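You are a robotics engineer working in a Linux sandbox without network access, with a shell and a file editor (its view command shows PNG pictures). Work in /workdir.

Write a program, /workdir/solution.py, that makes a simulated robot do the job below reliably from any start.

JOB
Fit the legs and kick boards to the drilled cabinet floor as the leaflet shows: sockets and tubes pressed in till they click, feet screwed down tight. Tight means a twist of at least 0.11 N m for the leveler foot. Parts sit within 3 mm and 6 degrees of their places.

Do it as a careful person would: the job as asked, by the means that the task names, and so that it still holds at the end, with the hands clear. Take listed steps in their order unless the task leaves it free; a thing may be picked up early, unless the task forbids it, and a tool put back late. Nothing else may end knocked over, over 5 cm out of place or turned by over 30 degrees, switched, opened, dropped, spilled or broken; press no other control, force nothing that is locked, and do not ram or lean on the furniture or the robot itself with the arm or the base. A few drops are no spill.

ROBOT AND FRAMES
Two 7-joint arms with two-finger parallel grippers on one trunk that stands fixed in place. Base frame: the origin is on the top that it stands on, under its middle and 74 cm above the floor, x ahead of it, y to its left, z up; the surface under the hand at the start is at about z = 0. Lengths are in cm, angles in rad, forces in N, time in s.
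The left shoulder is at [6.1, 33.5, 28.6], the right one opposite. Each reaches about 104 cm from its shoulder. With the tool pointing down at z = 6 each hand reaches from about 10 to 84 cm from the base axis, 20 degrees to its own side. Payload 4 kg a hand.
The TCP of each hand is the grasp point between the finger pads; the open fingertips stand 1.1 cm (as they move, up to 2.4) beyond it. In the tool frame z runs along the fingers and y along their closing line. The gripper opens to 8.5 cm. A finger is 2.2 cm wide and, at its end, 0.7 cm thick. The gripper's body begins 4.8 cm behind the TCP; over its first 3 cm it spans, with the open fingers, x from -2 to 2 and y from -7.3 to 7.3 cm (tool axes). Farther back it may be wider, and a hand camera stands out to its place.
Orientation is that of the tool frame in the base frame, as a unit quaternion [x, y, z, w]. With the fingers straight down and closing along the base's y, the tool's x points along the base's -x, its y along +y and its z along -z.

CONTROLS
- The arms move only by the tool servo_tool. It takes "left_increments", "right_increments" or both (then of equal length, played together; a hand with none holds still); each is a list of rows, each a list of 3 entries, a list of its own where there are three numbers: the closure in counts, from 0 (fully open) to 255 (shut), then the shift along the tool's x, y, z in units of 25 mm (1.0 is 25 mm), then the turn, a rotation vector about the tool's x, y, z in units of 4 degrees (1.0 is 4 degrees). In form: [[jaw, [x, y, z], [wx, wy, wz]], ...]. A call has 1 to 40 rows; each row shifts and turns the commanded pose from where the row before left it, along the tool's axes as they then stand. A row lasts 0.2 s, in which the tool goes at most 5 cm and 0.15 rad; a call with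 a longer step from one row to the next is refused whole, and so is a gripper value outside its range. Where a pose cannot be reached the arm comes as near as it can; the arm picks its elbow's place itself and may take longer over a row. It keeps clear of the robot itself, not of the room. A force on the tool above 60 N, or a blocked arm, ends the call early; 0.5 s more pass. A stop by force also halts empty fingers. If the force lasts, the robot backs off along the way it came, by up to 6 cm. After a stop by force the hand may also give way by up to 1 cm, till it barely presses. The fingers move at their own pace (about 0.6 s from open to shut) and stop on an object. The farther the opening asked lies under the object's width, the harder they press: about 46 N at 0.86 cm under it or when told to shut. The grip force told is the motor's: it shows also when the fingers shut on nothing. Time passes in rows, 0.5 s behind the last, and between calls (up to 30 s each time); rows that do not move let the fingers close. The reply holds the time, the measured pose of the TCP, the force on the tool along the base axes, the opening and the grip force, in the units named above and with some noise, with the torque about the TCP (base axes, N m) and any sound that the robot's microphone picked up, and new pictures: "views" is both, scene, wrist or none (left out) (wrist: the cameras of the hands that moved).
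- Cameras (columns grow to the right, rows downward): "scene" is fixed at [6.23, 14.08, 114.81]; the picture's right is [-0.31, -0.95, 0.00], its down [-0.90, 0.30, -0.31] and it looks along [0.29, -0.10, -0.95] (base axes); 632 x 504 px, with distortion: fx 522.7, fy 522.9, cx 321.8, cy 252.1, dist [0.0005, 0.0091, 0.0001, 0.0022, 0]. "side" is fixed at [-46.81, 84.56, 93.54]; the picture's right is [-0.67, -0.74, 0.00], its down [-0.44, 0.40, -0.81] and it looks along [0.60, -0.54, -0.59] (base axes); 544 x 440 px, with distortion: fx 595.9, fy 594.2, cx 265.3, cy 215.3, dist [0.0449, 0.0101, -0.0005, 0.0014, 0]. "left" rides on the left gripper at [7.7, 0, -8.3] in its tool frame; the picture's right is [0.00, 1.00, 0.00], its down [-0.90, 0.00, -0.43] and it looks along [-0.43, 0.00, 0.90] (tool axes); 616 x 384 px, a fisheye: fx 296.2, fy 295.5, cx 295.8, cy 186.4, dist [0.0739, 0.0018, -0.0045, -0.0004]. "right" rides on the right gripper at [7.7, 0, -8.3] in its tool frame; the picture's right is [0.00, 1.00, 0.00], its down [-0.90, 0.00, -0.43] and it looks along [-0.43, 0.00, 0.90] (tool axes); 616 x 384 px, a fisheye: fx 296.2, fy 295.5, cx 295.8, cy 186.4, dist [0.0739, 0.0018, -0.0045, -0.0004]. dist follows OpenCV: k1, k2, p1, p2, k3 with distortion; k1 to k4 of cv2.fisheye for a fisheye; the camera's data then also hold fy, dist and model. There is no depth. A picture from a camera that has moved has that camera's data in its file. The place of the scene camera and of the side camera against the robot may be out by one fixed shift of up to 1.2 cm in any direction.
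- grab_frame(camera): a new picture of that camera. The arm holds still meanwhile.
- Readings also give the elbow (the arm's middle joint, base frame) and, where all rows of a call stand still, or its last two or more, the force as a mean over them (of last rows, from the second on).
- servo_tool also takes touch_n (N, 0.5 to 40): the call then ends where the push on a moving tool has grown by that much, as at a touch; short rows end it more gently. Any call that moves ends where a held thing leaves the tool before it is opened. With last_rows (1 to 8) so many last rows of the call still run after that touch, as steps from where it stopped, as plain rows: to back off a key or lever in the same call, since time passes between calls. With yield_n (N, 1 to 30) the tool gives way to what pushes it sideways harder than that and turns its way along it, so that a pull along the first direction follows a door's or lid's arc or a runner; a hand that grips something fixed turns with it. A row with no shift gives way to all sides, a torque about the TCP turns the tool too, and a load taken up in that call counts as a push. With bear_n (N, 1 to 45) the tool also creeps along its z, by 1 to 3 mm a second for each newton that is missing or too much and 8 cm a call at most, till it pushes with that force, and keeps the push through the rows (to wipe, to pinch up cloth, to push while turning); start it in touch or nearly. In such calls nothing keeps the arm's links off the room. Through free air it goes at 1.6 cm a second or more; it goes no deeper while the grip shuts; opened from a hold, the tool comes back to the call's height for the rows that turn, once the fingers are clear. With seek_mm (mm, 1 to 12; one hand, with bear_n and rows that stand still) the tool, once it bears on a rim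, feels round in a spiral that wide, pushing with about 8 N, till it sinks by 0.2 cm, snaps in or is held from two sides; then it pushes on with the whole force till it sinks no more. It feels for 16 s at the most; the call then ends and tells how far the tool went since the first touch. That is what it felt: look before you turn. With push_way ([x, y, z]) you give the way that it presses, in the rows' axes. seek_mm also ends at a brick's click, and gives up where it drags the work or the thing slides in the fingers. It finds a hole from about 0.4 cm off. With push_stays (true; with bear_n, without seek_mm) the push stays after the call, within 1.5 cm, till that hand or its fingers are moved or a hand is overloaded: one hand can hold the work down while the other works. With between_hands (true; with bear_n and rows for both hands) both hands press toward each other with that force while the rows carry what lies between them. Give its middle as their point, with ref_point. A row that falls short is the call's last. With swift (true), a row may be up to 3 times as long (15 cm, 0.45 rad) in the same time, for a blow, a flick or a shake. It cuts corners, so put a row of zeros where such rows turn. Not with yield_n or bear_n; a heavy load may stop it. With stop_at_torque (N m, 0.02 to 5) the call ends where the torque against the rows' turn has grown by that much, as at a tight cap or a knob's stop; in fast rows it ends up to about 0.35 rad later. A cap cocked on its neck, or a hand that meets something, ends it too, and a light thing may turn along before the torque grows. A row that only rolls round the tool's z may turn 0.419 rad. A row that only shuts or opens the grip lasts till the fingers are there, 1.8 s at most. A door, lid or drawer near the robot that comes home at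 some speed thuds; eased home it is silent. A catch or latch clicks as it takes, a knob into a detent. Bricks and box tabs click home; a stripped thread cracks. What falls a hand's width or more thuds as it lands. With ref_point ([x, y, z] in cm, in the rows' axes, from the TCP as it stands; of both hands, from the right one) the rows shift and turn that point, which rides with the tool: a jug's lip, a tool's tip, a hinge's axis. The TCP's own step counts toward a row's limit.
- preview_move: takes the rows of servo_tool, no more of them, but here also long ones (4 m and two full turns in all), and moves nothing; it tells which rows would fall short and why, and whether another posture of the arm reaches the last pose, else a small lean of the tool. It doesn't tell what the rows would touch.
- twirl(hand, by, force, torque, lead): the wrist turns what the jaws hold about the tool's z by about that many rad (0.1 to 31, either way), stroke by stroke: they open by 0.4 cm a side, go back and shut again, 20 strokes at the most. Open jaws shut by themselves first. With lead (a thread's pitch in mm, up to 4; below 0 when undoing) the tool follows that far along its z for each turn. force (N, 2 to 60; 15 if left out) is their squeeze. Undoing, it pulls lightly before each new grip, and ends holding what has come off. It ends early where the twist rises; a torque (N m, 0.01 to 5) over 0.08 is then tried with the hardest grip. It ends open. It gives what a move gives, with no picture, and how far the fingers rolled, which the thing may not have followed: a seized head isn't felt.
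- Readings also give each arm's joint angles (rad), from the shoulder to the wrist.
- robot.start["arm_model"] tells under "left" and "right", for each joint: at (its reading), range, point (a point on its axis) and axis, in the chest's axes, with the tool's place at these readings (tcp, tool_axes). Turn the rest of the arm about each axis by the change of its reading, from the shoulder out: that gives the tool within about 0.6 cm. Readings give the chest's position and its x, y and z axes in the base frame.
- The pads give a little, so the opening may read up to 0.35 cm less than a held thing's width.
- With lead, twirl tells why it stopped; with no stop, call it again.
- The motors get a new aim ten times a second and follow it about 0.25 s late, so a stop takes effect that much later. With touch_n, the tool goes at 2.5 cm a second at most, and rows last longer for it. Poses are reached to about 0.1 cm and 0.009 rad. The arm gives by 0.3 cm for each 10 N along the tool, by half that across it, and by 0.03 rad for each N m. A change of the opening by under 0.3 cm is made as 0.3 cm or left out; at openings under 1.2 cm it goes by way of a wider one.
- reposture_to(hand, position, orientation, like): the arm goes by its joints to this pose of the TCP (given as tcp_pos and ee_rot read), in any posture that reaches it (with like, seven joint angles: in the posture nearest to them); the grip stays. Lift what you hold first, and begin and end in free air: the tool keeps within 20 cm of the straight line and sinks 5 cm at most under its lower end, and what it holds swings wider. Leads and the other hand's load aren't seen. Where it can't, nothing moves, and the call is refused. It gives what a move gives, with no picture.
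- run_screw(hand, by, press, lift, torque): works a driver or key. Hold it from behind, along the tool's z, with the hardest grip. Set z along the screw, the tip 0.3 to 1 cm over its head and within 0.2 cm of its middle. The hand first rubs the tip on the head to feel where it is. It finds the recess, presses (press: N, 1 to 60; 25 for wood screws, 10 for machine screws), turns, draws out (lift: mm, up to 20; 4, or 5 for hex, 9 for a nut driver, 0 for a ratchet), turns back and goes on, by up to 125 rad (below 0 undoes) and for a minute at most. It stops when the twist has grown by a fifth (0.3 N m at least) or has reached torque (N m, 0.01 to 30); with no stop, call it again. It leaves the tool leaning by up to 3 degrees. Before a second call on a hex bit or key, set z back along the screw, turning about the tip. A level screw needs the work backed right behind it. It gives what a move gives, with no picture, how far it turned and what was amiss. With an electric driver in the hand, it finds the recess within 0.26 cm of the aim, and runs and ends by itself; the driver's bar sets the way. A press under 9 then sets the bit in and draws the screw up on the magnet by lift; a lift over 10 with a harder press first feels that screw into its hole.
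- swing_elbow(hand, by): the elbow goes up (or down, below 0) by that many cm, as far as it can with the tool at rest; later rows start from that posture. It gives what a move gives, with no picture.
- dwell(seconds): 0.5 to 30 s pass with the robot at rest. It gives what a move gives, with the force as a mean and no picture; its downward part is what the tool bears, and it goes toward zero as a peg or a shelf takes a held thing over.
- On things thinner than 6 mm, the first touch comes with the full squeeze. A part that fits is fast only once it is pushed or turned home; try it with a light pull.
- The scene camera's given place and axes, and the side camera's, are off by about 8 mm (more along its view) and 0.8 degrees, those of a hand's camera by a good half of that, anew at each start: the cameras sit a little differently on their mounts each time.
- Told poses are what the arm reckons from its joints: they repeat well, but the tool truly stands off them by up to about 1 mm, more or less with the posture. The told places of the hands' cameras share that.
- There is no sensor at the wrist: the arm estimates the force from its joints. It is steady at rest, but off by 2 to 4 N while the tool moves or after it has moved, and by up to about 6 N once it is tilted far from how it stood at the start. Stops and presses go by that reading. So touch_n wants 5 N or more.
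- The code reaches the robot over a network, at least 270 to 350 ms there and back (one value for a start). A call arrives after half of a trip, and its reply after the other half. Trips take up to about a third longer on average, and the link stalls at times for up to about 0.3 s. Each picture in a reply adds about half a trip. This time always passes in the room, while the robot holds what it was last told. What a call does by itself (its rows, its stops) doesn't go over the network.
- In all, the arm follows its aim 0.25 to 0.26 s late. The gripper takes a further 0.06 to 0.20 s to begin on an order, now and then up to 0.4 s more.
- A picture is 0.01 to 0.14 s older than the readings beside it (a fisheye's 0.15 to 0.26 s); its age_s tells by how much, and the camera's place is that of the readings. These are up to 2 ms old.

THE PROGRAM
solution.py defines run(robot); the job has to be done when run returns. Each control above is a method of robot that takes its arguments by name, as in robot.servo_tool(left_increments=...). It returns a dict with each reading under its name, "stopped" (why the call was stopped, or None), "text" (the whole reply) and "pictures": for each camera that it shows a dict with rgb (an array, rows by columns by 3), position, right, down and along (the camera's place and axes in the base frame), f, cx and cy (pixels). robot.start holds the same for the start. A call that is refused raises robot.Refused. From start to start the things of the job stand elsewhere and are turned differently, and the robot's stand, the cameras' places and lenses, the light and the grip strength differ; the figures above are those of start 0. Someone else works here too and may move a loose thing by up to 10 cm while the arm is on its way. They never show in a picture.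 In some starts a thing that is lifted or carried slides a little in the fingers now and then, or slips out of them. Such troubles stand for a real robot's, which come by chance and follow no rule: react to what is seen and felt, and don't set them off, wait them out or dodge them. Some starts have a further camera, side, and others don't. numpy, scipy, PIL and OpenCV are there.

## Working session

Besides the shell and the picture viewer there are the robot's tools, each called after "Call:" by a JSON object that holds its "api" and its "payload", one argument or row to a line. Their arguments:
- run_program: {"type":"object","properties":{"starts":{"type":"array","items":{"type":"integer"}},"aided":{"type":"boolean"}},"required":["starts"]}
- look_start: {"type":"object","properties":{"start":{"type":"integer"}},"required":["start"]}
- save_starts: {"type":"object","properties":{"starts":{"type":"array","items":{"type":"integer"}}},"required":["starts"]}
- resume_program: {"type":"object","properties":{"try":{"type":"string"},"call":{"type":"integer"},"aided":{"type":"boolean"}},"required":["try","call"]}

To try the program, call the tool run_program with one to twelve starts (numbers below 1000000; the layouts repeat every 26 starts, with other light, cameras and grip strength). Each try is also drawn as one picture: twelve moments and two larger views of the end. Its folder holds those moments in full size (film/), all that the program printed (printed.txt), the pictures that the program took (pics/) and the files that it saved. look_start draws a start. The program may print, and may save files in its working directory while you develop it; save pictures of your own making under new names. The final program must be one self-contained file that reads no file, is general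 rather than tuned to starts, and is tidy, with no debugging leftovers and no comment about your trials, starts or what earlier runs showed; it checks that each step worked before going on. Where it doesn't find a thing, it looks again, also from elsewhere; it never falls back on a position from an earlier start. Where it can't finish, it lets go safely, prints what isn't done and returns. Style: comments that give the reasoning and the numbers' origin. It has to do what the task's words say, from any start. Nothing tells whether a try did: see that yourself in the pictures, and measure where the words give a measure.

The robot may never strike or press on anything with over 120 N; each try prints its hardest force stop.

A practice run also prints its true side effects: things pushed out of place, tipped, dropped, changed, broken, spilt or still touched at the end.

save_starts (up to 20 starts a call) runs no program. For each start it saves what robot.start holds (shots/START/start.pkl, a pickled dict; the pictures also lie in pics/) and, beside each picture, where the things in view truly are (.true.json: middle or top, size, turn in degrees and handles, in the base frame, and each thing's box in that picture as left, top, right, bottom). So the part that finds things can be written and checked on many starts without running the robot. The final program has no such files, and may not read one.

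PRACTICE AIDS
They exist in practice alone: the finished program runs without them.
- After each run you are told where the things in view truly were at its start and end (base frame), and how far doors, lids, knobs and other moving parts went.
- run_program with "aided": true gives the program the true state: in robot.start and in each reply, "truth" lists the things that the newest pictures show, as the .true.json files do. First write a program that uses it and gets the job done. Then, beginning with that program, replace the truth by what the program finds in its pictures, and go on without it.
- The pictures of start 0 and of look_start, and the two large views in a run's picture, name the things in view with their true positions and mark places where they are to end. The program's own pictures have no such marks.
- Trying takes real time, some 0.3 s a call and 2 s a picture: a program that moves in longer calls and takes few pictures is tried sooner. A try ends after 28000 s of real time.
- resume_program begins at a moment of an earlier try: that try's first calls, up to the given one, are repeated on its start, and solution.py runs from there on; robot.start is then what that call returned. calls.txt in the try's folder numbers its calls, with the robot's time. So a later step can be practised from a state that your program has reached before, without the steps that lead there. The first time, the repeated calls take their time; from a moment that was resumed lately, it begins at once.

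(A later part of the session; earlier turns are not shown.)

View /workdir/runs/027_start535/film.png

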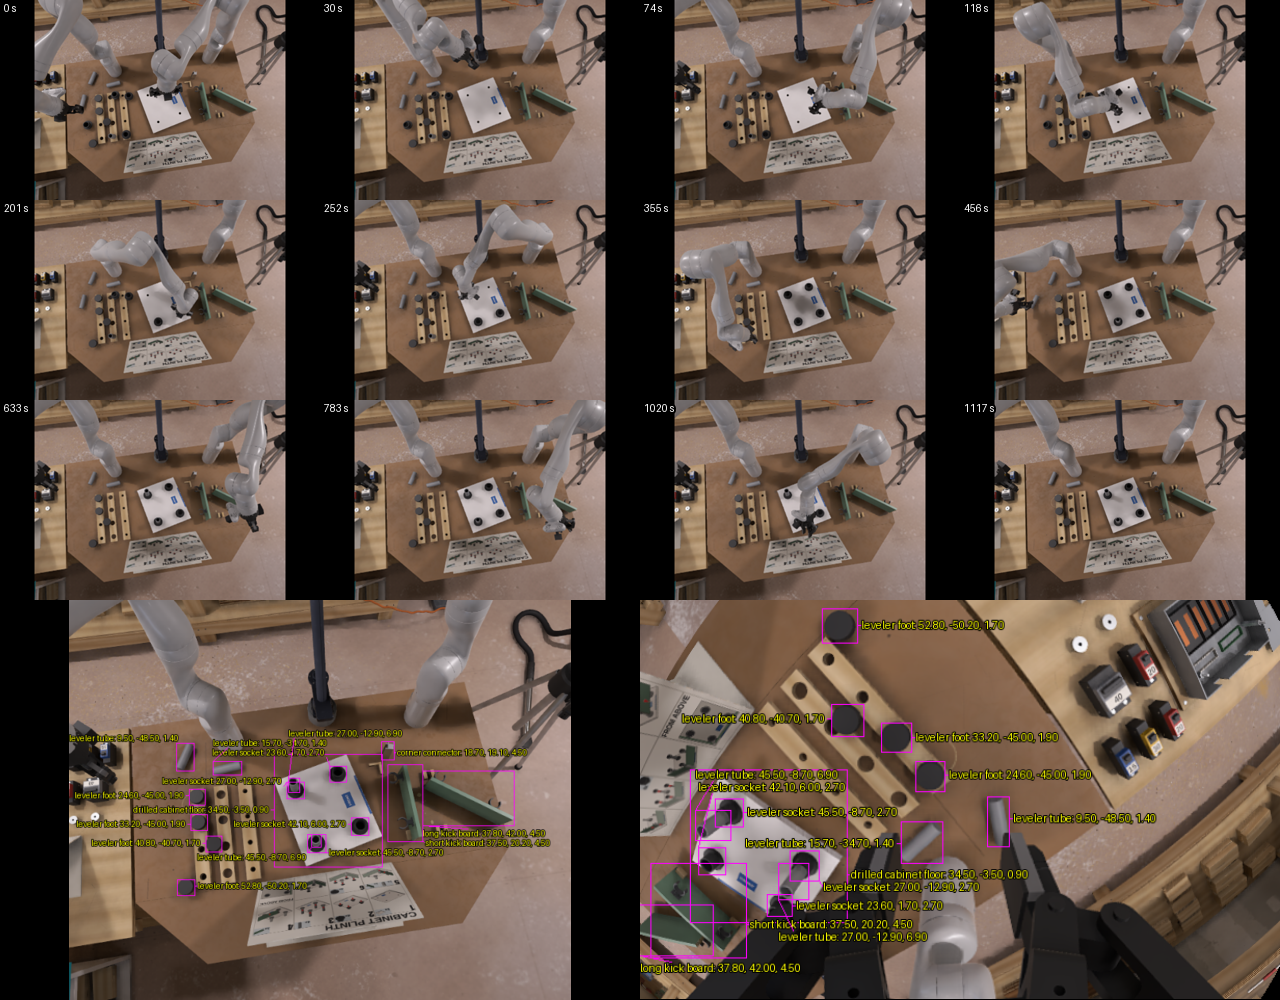

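```bash
cd /workdir && wc -l src/* && cat res.sh && ls runs | tail -20
```

```text
    22 src/p0_head.py
   311 src/p1_shapes.py
   118 src/p2_arm.py
   567 src/p3_vision.py
   283 src/p4_motion.py
   233 src/p5_plan.py
   345 src/p6_bench.py
   511 src/p7_job.py
  2390 total
#!/bin/sh
# res.sh folder n : make solution.py resume from a checkpoint
cat > /workdir/solution.py <<EOF
import sys; sys.path.insert(0,'/workdir')
import dev, core
def run(robot): dev.main(robot$( [ -n "$1" ] && echo ", resume=('$1', $2)"))
EOF
024_start317
024_start323
024_start326
024_start333
024_start335
024_start337
025_start335
026_start326
027_start521
027_start523
027_start524
027_start526
027_start527
027_start529
027_start530
027_start532
027_start533
027_start535
027_start538
027_start544
```

```bash
cd /workdir && cat src/p4*
```

```text
# ======================================================================== moving an arm

class Setback(Exception):
    """A step went otherwise than planned; the job looks again and tries anew."""


class NoWay(Setback):
    """A move has not been begun: there is no room for it, or the robot has refused it."""


ELBOW_ROOM = 0.12                    # joints are planned this far from their ends
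WAY_GAP = 2.5                        # free moves keep this far from all that is known
TOUCH = 6                            # the force reading is off by up to 4 N while the tool moves


class Arm:
    """One arm: its readings, its moves, and the ways that it can take between solids."""

    def __init__(self, robot, side):
        self.robot, self.side, self.chain = robot, side, Chain(robot.start, side)
        self.mount = np.eye(4)       # the camera's true pose in the frame of its told one
        self.opening = FULL_OPENING  # as last asked for
        self.load = None             # the thing in the fingers ...
        self.hold = None             # ... and its pose in the tool frame
        self.clicks = 0              # how many clicks have been heard in its moves
        self.trail = []              # the corners of its last ways
        self.dice = np.random.default_rng(0)
        # Parked, the hand hangs 43 cm up and well out to its own side.
        self.parked = np.array([0.7 if side == "left" else -0.7, -0.1, 0, 1.55, 0, 1.6, 0]) * self.chain.signs
        self.read(robot.start)
        self.aim = self.tool

    # ---------------------------------------------------------------- calls to the robot

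    def read(self, reply):
        self.tool = shift(reply[f"{self.side}_tcp_pos"])
        self.tool[:3, :3] = Rotation.from_quat(reply[f"{self.side}_ee_rot"]).as_matrix()
        self.q = np.array(reply[f"{self.side}_joint angles"])
        self.width = reply[f"{self.side}_gripper_width"]
        self.stopped, self.rolled = reply.get("stopped") or "", reply.get("fingers rolled", 0.0)
        self.clicks += any(line.startswith("heard") and "snap" in line for line in reply.get("text", "").splitlines())
        if self.load:
            self.load.pose = self.tool @ self.hold

    def call(self, control, aim, **arguments):
        """Run a control that is meant to end at the aim.

        Rows add to the commanded pose, which the tool follows to 0.1 cm; after a stop or a push
        the robot goes on from where the tool stands.
        """
        try:
            self.read(getattr(self.robot, control)(**arguments))
        except self.robot.Refused as refusal:
            raise NoWay(f"the {self.side} arm refuses a move: {refusal}") from None
        distance, angle = apart(aim, self.tool)
        self.aim = aim if not self.stopped and distance < 0.25 and angle < 0.02 else self.tool
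        if self.load and (self.width < 0.6 or "left the tool" in self.stopped):
            kind, self.load.lost, self.load = self.load.kind, True, None
            raise Setback(f"a {kind} has slipped out of the fingers")
        if "left the tool" in self.stopped:      # the robot also says so of what the fingertips have pressed
            self.stopped = ""
        if self.stopped and control != "twirl" and "as much as was asked" not in self.stopped:
            raise Setback(self.stopped)

    def rows(self, steps, **options):
        """Play steps (poses, each in the frame of the one before) with the opening last asked for."""
        jaw = round(255 * (1 - self.opening / FULL_OPENING))
        for first in range(0, len(steps), 40):
            aim, rows = self.aim, []
            for step in steps[first:first + 40]:
                aim = aim @ step
                rows.append([jaw, (place(step) / 2.5).tolist(),
                             (Rotation.from_matrix(step[:3, :3]).as_rotvec() / (4 * DEG)).tolist()])
            self.call("servo_tool", aim, **{f"{self.side}_increments": rows}, **options)
            if self.stopped:
                break

    def line(self, goal, pace=2.5, **options):
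        """Go straight to a pose, by `pace` cm a row; false if a touch that was asked for stopped the tool."""
        for _ in range(2):           # the first move after a hard push falls up to 2.4 cm short
            distance, angle = apart(self.aim, goal)
            count = max(1, math.ceil(distance / pace), math.ceil(angle / 0.12))
            poses = [between(self.aim, goal, i / count) for i in range(count + 1)]
            self.rows([inv(a) @ b for a, b in zip(poses, poses[1:])], **options)
            if self.stopped or apart(self.tool, goal)[0] < 0.3:
                return not self.stopped
        if apart(self.tool, goal)[0] > 0.6:
            raise Setback(f"the {self.side} arm falls short of a pose")
        return True

    def exactly(self, goal):
        """Go through free air to a pose, and once more where the servo leaves more over than it mostly does."""
        free = self.line(goal, 0.5, touch_n=TOUCH + 6)
        distance, angle = apart(self.tool, goal)
        if free and (distance > 0.12 or angle > 0.012):
            free = self.line(goal @ inv(self.tool) @ self.aim, touch_n=TOUCH + 6)
        if not free:
            raise Setback(f"the {self.side} hand has met something")

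    def rise(self, by, pace=2.0, **options):
        return self.line(shift(by * Z) @ self.aim, pace, **options)

    def bear(self, force, rows, way=0 * Z):
        """Push straight down with a force for so many rows, in which the tool goes by a level way."""
        self.rows([shift(way @ self.aim[:3, :3] / rows)] * rows, bear_n=force, push_way=(-self.tool[2, :3]).tolist())
        self.aim = self.tool

    def fingers(self, opening):
        self.opening = opening
        self.rows([np.eye(4)])

    def twirl(self, by, torque):
        """Screw what is between the fingers down; true if the twist has risen to the torque."""
        self.call("twirl", self.tool, hand=self.side, by=by, torque=torque, lead=10 * PITCH)
        self.aim, self.opening = self.tool, self.width
        return "twist" in self.stopped

    def repose(self, q):
        """Go by the joints, in two legs where the robot would refuse the whole way or has done so.

        It wants the tool near the straight line, and finds no posture where the wrist is straight.
        """
        postures = np.linspace(self.q, q, 15)
        way = place(self.chain.forward(postures)[0])
        along = unit(way[-1] - way[0])
        aside = way - way[0] - np.clip((way - way[0]) @ along, 0, length(way[-1] - way[0]))[:, None] * along
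        if length(aside).max() < 16 and way[:, 2].min() > min(way[0, 2], way[-1, 2]) - 3.5:
            goal = self.chain.forward(q)[0]
            try:
                self.call("reposture_to", goal, hand=self.side, position=place(goal).tolist(),
                          orientation=Rotation.from_matrix(goal[:3, :3]).as_quat().tolist(), like=q.tolist())
                return
            except NoWay:
                if np.abs(q - self.q).max() < 0.4:
                    raise
        self.repose(max(postures[[7, 5, 9, 3, 11]], key=lambda middle: min(abs(middle[5]), 0.3)))
        self.repose(q)

    # ---------------------------------------------------------------- room for the arm

    def hand_balls(self, opening=None):
        opening = self.width if opening is None else opening
        return np.vstack([pad_balls(opening), body_balls(opening)])

    def tips(self):
        """The height of the lowest fingertip."""
        pads = pad_balls(self.width)
        return (carry(self.tool, pads[:, :3])[:, 2] - pads[:, 3]).min()

    def balls(self):
        """Middles and radii of the balls that cover the whole arm as it stands."""
        (links, radii), hand = self.chain.link_balls(self.q), self.hand_balls()
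        return np.vstack([links, carry(self.tool, hand[:, :3])]), np.concatenate([radii, hand[:, 3]])

    def solids(self, q):
        """The arm in a posture, as an obstacle to the other one."""
        (links, radii), hand, tool = self.chain.link_balls(q), body_balls(FULL_OPENING), self.chain.forward(q)[0]
        middles, radii = np.vstack([links, carry(tool, hand[:, :3])]), np.concatenate([radii, hand[:, 3]])
        tip = place(tool @ shift([0, 0, -3]))
        return [Solid(shift(middle), np.full(3, radius), True)
                for middle, radius in [*zip(middles[radii > 2.9], radii[radii > 2.9]), (tip, 7.5)]]

    def link_gaps(self, q, solids):
        """The links' gap from the solids, the table and, from the elbow on, the arm's own column."""
        middles, radii = self.chain.link_balls(q)
        return np.minimum.reduce([gaps(middles[:, 2:], radii[2:], solids),
                                  gaps(middles[:, 5:], radii[5:], COLUMNS[self.side]),
                                  (middles[..., 2] - radii).min(1)])

    def hand_gaps(self, tools, hand, solids):
        """The gap of balls that ride with the tool from the solids, the table and the arm's column."""
        middles = carry(tools, hand[:, :3])
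        return np.minimum(gaps(middles, hand[:, 3], solids + COLUMNS[self.side] + [self.shoulder()]),
                          (middles[..., 2] - hand[:, 3]).min(1))

    def shoulder(self):
        return Solid(shift([*self.chain.points[0, :2], 30]), np.array([7.0, 7.0, 7.0]), True)

    def postures(self, tools, solids, start=None):
        """For each tool pose the best joints and their cost (infinite where there are none).

        Dear are: a long way from `start`, a joint near its end, a straight wrist or elbow (where
        the joints race), a wrist bent backward (the way there leads through the straight one),
        a leaning elbow, and links close to something.
        """
        q = self.chain.postures(tools)
        with np.errstate(invalid="ignore"):
            room, bend = self.chain.room(q), np.minimum(np.abs(q[..., 5]), q[..., 3])
            way = np.abs(q - (self.q if start is None else start)) * [1, 1, 1, 1, 1, 1, 0.5]
            cost = (0.4 * way.max(-1) + 3 * np.maximum(0.4 - room, 0) + 4 * np.maximum(0.6 - bend, 0)
                    + 2.5 * (q[..., 5] < 0) + 0.3 * np.abs(q[..., 2]))
            cost = np.where((room > ELBOW_ROOM) & (bend > 0.25), cost, np.inf)
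        some = np.isfinite(cost)
        if some.any():
            gap = self.link_gaps(q[some], solids)
            cost[some] += np.where(gap > 1.0, 0.5 * (3 - gap), np.inf)
        rows, best = np.arange(len(q)), cost.argmin(1)
        return q[rows, best], cost[rows, best]

    def track(self, q, goal, solids):
        """The joints after a straight move of the tool from posture q, or None if it is not to be made."""
        start = self.chain.forward(q)[0]
        distance, angle = apart(start, goal)
        way = [q]
        for share in np.linspace(0, 1, 2 + int(distance / 2 + angle / 0.1))[1:]:
            way.append(self.chain.follow(way[-1], between(start, goal, share)))
        way = np.array(way)
        if (apart(self.chain.forward(way[-1])[0], goal)[0] < 0.05 and self.chain.room(way).min() > 0.05
                and np.abs(np.diff(way, axis=0)).max() < 0.35 and self.link_gaps(way, solids).min() > 0.5):
            return way[-1]
        return None

    def route(self, goal, solids):
        """Corners of a free way through joint space from here to the goal posture, or None."""
        ways = (self.draw_route(goal, solids, spread) for spread in (0.3, 0.45, 0.2, 0.6))
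        return next((way for way in ways if way is not None), None)

    def draw_route(self, goal, solids, spread):
        """One search for such a way.

        The corners are drawn from the two ends lifted straight up or shifted aside, from the way that
        the arm has come by, and from random postures between; the shortest chain is checked leg by
        leg until one is free.
        """
        hand = self.hand_balls()
        if self.load:
            hand = np.vstack([hand, np.c_[carry(self.hold, balls(self.load.kind)),
                                          np.zeros(len(balls(self.load.kind)))]])

        def gap(q):
            tools = self.chain.forward(q)[0]
            lowest = (carry(tools, hand[:, :3])[..., 2] - hand[:, 3]).min(1)
            return np.minimum(self.link_gaps(q, solids), self.hand_gaps(tools, hand, solids)), lowest

        nodes = [self.q, goal]
        for q in (self.q, goal):
            for _ in range(4):
                q = self.chain.follow(q, shift([0, 0, 6]) @ self.chain.forward(q)[0], 5)
                nodes.append(q)
        share = self.dice.random((80, 1))
        nodes += list(nodes[3] + share * (nodes[7] - nodes[3]) + self.dice.normal(0, spread, (80, 7)))
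        for q in (self.q, goal):
            aside = shift(self.dice.uniform([-1, -1, 0], [1, 1, 1], (16, 3)) * 50 * spread)
            nodes += list(self.chain.follow(np.tile(q, (16, 1)), aside @ self.chain.forward(q)[0], 5))
        nodes = np.array(nodes + self.trail)
        clear, lowest = gap(nodes)
        # Ends that are near something excuse a way as near; low flat things are flown over in any case.
        least, floor = min(WAY_GAP, *(clear[:2] - 0.3)), min(10, *(lowest[:2] - 1))
        good = (clear > least) & (lowest > floor) & (self.chain.room(nodes) > 0.05) & (np.abs(nodes[:, 5]) > 0.25)
        good[:2] = True
        nodes = nodes[good]
        swing = np.abs(nodes[:, None] - nodes).max(-1)
        # A halt costs as much as 0.4 rad. A load is best carried low, where a fall does it no harm.
        cost = swing + 0.4 + (0.02 * (lowest[good, None] + lowest[good]) if self.load else 0)
        checked = set()
        for _ in range(150):
            total, before = dijkstra(cost, indices=1, return_predecessors=True)
            if not np.isfinite(total[0]):
                break
            way = [0]
            while way[-1] != 1:
                way.append(before[way[-1]])
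            for a, b in zip(way, way[1:]):
                if (a, b) not in checked:
                    clear, lowest = gap(np.linspace(nodes[a], nodes[b], 3 + int(swing[a, b] / 0.025)))
                    if clear.min() < least or lowest.min() < floor:
                        cost[a, b] = cost[b, a] = np.inf
                        break
                    checked.add((a, b))
            else:
                return nodes[way[1:]]
        return None

    def travel(self, goal, solids):
        """Take a free way to the goal posture."""
        way = self.route(goal, solids)
        if way is None:
            raise NoWay(f"the {self.side} arm finds no free way")
        self.trail = [*self.trail[-4:], self.q, *way]
        for q in way:
            self.repose(q)
```

```bash
cd /workdir && cat src/p5*
```

```text
# ======================================================================== choosing grips

# A grip: tool poses in the part's frame (all round the axis for a round part), the part's width
# there, what speaks against it, and whether it is firm and upright enough to fit the part with.
Grip = collections.namedtuple("Grip", "tools width cost fits")
Stand = collections.namedtuple("Stand", "cost tool q opening")      # one of those poses as an arm can take it
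Plan = collections.namedtuple("Plan", "cost arm part grip pick goal put")
LIFT = 7.0                           # parts are approached from, and lifted to, this far above
PICK_PLAYS, PUT_PLAYS = (2.6, 1.4, 0.8), (1.4, 0.8)     # how much wider than a part the fingers open
AROUND = np.arange(0, 360, 15)


def grip(point, width, spins, pitch, bite, cost, fits=True, aside=0.0):
    """Fingers round a point of the part, pitched by degrees, their tips `bite` cm past the point."""
    tool = turn(Y, pitch * DEG) @ DOWN @ shift([aside, 0, bite - tip_reach(width)])
    return Grip(shift(point) @ turn(Z, np.multiply(spins, DEG)) @ tool, width, cost, fits)


@functools.cache
def grips(kind):
    """The ways to hold a kind, the best first. The steep ones serve to right a part that has fallen over."""
    both, found = (-1, 1), []
    if kind == "socket":             # by the collar, the fingertips just short of the flange; else by the flange
        found.append(grip([0, 0, 2.9], 3.75, AROUND, 0, 1.05, 0))
        found += [grip([0, 0, 3.3], 3.75, AROUND, s * pitch, 0.9, 0.5 + pitch / 40, pitch < 40)
                  for pitch in (10, 20, 35, 50, 65, 80) for s in both]
        found += [grip([0, 0, 1.4], 5.6, AROUND, s * pitch, 0.7, 3, False) for pitch in (135, 160) for s in both]
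    elif kind == "foot":             # by the pad's rim; in the rack the tips cannot go under it
        found += [grip([0, 0, 2.7], 4.78, AROUND, 0, bite, 1.1 - bite) for bite in (1.1, 0.65)]
        found += [grip([0, 0, 2.7], 4.78, AROUND, s * pitch, 0.4, 1 + pitch / 40)
                  for pitch in (10, 20, 35) for s in both]
        found += [grip([0, 0, 2.7], 4.78, AROUND, 0, 0.4, 3, False, 0.7 * s) for s in both]
        found += [grip([0, 0, 2.5], 4.78, AROUND, s * pitch, 0.6, 2.5, pitch < 60) for pitch in (50, 70) for s in both]
        found += [grip([0, 0, 2.2], 4.78, AROUND, s * pitch, 0.25, 3, False) for pitch in (135, 155) for s in both]
    elif kind == "tube":
        found += [grip([0, 0, 6.6], 2.8, AROUND, pitch, 1.5, abs(pitch) / 40) for pitch in (0, -25, 25)]
        # Lying, its axis is 1.4 over the table, and a fingertip's corner may go 1.15 under the axis.
        for pitch, s, z, under in itertools.product(range(45, 136, 15), both, (5.4, 7.6, 1.8), (1.15, 0.6)):
            bite = (under - 1.1 * abs(math.cos(pitch * DEG))) / math.sin(pitch * DEG)
            cost, fits = 0.5 + abs(z - 5.4) / 3 + 2 * (1.15 - under), pitch <= 60 and z > 5 and under > 1
            found.append(grip([0, 0, z], 2.8, AROUND, s * pitch, bite, cost, fits))
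    elif kind == "connector":        # by its top, best with the camera before a channel
        found += [grip([0.4, 0.4, z], 2.58, [spin], pitch, 1.2, abs(pitch) / 40 + z - 8.4 + 0.5 * (spin < 180))
                  for spin in (0, 90, 180, 270) for pitch in (0, -20, 20, -40, 40) for z in (8.4, 8.8)]
        # Lying, it is 2.6 to 3.7 cm wide, by the face that it lies on.
        found += [grip([0.3, 0.3, z], 3.15, [spin], s * pitch, bite, 2 + abs(z - 6) / 4, False) for z in (6, 7.8, 4.5)
                  for spin in AROUND[::3] for s in both for pitch, bite in ((45, 0.3), (57, 0.5), (70, 0.7), (90, 1.0))]
    else:                            # boards: across the upper edge, best over the middle; else by a clip
        found += [grip([x, 0, 7.0], 1.2, [spin], pitch, bite, abs(pitch) / 40 + abs(x) / 4 + 1.6 - bite)
                  for spin in (0, 180) for x in (0, -3, 3, -6, 6) for pitch in (0, -20, 20, -40, 40)
                  for bite in (1.6, 0.0)]
        along, low, high = CLIPS[kind]
        found += [grip([x, CLIP_OUT, (low + high) / 2], 3.6, [90 * s], s * pitch, 0.9, abs(x) / 2, False)
                  for x in along for s in both for pitch in (35, 50, 65)]
    return sorted(found, key=lambda way: way.cost)


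def held(arm):
    """The grip that an arm has on its load."""
    return Grip(turn(Z, AROUND[:None if arm.load.kind in ROUND else 1] * DEG) @ inv(arm.hold), arm.width, 0, True)


def levelled(thing):
    """A thing's pose; a round one is turned about its axis till its y lies level."""
    up = thing.pose[2, :2]
    if thing.kind not in ROUND or length(up) < 0.01:
        return thing.pose
    return thing.pose @ turn(Z, math.atan2(up[1], up[0]))


def away(tools):
    """The way by which a hand comes and leaves: as nearly straight up as the plane of its pads allows."""
    across = tools[..., :3, 1]
    return unit(Z - across * across[..., 2:])


def stand(arm, grip, thing, solids, plays, start=None):
    """The best way for an arm to stand in a grip at a thing, or None.

    The hand must get there from above with its fingers open by one of the plays, the first for choice.
    """
    tools = levelled(thing) @ grip.tools
    tools = tools[(tools[:, 2, 2] < -0.3) & (np.abs(tools[:, 2, 1]) < (0.8 if thing.kind in BOARDS else 0.55))]
    near = [solid for solid in solids if solid.distance(thing.middle()[None])[0] < 30]
    if len(tools):
        tools = tools[arm.hand_gaps(tools, pad_balls(grip.width), near) > 0.1]
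    if not len(tools):
        return None
    ways = (shift(np.multiply.outer([0, 1.5, 3, 5, LIFT], away(tools))) @ tools).reshape(-1, 4, 4)

    def gap(hand, solids):
        return arm.hand_gaps(ways, hand, solids).reshape(5, -1).min(0)

    cost, openings = np.full((2, len(tools)), np.inf)
    itself = [] if arm.load else thing.solids()
    for i, opening in enumerate(np.minimum(grip.width + np.array(plays), FULL_OPENING)):
        if np.isinf(cost).any():
            body = gap(body_balls(opening), near)
            free = (np.isinf(cost) & (body > 0.25) & (gap(pad_balls(opening + 0.2), near) > 0.1)
                    & (gap(arm.hand_balls(opening), itself) > 0))
            cost[free], openings[free] = 0.5 * i + 0.6 * np.maximum(1.8 - body[free], 0), opening
    tools, cost, openings = (values[np.isfinite(cost)] for values in (tools, cost, openings))
    if not len(tools):
        return None
    q, posture_cost = arm.postures(tools, solids, start)
    cost += posture_cost + 1.5 * (1 + tools[:, 2, 2]) + 4 * np.abs(tools[:, 2, 1])      # best upright and level
    for tool in thing.tried:         # a stand that has failed, or its mirror image, would fail again
        cost += 3 * ((length(place(tools) - place(tool)) < 1.5) & (np.abs(tools[:, :3, 1] @ tool[:3, 1]) > 0.9)
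                     & (tools[:, :3, 2] @ tool[:3, 2] > 0.98))
    for i in np.argsort(cost)[:3]:
        if np.isfinite(cost[i]) and arm.track(q[i], shift(LIFT * away(tools[i])) @ tools[i], solids) is not None:
            return Stand(cost[i], tools[i], q[i], openings[i])
    return None


class Planner:
    """Finds the arm and the grip that bring a part to a goal, while all else stays as it is."""

    def __init__(self, arms, solids):
        """solids(arm, part) gives what is in an arm's way besides that part."""
        self.arms, self.solids, self.stands = arms, functools.cache(solids), {}

    def stand(self, arm, way, thing, part, plays):
        key = arm, id(way), thing, part, plays
        if key not in self.stands:
            self.stands[key] = stand(arm, way, thing, self.solids(arm, part), plays)
        return self.stands[key]

    def best(self, part, start, goals, fitting):
        """The best plan that takes the part from a start to one of the goals (all things of its kind)."""
        best = None
        for way in grips(part.kind) if goals else ():
            if best and best.cost < way.cost + 2:       # picking and putting hardly ever cost less
                break
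            for arm in self.arms if way.fits or not fitting else ():
                pick = self.stand(arm, way, start, part, PICK_PLAYS)
                for goal in goals if pick else ():
                    put = self.stand(arm, way, goal, part, PUT_PLAYS)
                    if put and (not best or way.cost + pick.cost + put.cost < best.cost):
                        best = Plan(way.cost + pick.cost + put.cost, arm, part, way, pick, goal, put)
        return best

    def smoothed(self, plan):
        """The plan with its two postures as much alike as may be, so that the load swings little."""
        solids = self.solids(plan.arm, plan.part)
        put = stand(plan.arm, plan.grip, plan.goal, solids, PUT_PLAYS, plan.pick.q) or plan.put
        pick = stand(plan.arm, plan.grip, plan.part, solids, PICK_PLAYS, put.q) or plan.pick
        return plan._replace(pick=pick, put=put)

    def direct(self, parts, seats):
        """The best plan that fits one of the parts in one of the seats, or None."""
        return cheapest(self.best(part, part, seats, True) for part in parts)

    def fits(self, goal, part):
        """Whether there is room to set a part down in the pose of a goal."""
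        points = goal.points()
        return gaps(points[None, points[:, 2] > goal.lowest() + 1], 0, self.solids(self.arms[0], part))[0] > 0.9

    def staged(self, part, seats, spots, later=None):
        """The best plan that sets a part down on one of the spots, so that a later planner can fit it from there.

        One that has fallen over may have to be turned toward upright there once or twice more.
        """
        kind = part.kind

        @functools.cache
        def rests(i, tilt):
            goals = [Thing(kind, shift(spots[i]) @ pose) for pose in layings(kind, tilt)]
            return [goal for goal in goals if self.fits(goal, part)]

        @functools.cache
        def onward(i, goal, turns):
            if not turns:
                return (later or self).best(part, goal, seats, True)
            return self.best(part, goal, [then for tilt in RESTS[kind] if abs(tilt) < goal.tilt() - 10
                                          for then in rests(i, tilt) if onward(i, then, turns - 1)], False)

        for turns, tilt in itertools.product(range(3 if part.tilt() > 20 else 1), RESTS[kind]):
            found = (first._replace(cost=first.cost + second.cost + 10 * turns)
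                     for i in range(len(spots) if tilt or not turns else 0) for goal in rests(i, tilt)
                     if (first := self.best(part, part, [goal], False)) and (second := onward(i, goal, turns)))
            if plan := cheapest(itertools.islice(found, 4 if kind in ROUND else 8)):
                return plan
        return None

    def shoved(self, part, inland):
        """The best plan that slides a part, with shut fingertips, to where a hand can grip it.

        That frees a tube that lies between the racks. Long things are pushed along their axes only.
        inland(point) tells how far a point is from the table's edge.
        """
        others, found = self.solids(self.arms[0], part), []
        lying = part.kind in END_OVER and abs(part.tilt() - 90) < 30
        for bearing in math.atan2(*part.pose[1::-1, 2]) / DEG + np.arange(0, 360, 180 if lying else 45):
            way, free = turn(Z, bearing * DEG)[:3, 0], 0
            while free < 27 and inland(part.middle() + free * way) > 7:
                if gaps(part.points()[None] + (free + 1) * way + 0.3 * Z, 0, others)[0] < -0.25:
                    break
                free += 1
            pokes, goals = list(self.pokes(part, bearing)) if free else [], []
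            for far in range(free, 0, -3) if pokes else ():
                goal = Thing(part.kind, shift(far * way) @ part.pose)
                if taken := self.best(part, goal, [goal], False):
                    goals.append((taken.cost + far / (6 if lying else 3), far, goal))
            for (arm, poke, pick), (cost, far, goal) in itertools.product(pokes, sorted(goals)[:3]):
                tools, solids = shift(np.outer(np.arange(far + 2), way)) @ pick.tool, self.solids(arm, part)
                if (arm.hand_gaps(tools, arm.hand_balls(0), solids).min() > 0.15
                        and arm.track(pick.q, tools[-1], solids) is not None):
                    found.append(Plan(cost + poke.cost + pick.cost, arm, part, poke, pick, goal, None))
        return cheapest(found)

    def pokes(self, part, bearing):
        """Arms, grips and stands that have shut fingertips just behind a part, to push it toward the bearing.

        Where there is no room behind it, they go just over it, to drag it.
        """
        way, points = turn(Z, bearing * DEG)[:3, 0], part.points()
        behind = (part.middle() - (((part.middle() - points) @ way).max() + 1.9) * way) * [1, 1, 0]
        places = [(behind + (part.lowest() + high) * Z, high) for high in (0.4, 1.9)]
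        places.append((points[points[:, 2] > points[:, 2].max() - 0.3].mean(0) + 0.8 * Z, 8))
        for (tips, cost), pitch, spin in itertools.product(places, (0, -20, 20, -40, 40), AROUND[::2]):
            corner = 1.1 * math.sin(abs(pitch) * DEG)        # by which a leaning fingertip reaches lower
            poke = grip(tips + corner * Z, 0, [bearing + spin], pitch, 0, cost + abs(pitch) / 40)
            poke = poke._replace(tools=inv(levelled(part)) @ poke.tools)
            for arm in self.arms:
                if pick := stand(arm, poke, part, self.solids(arm, part), (0,)):
                    yield arm, poke, pick


def cheapest(plans):
    return min(filter(None, plans), key=lambda plan: plan.cost, default=None)
```

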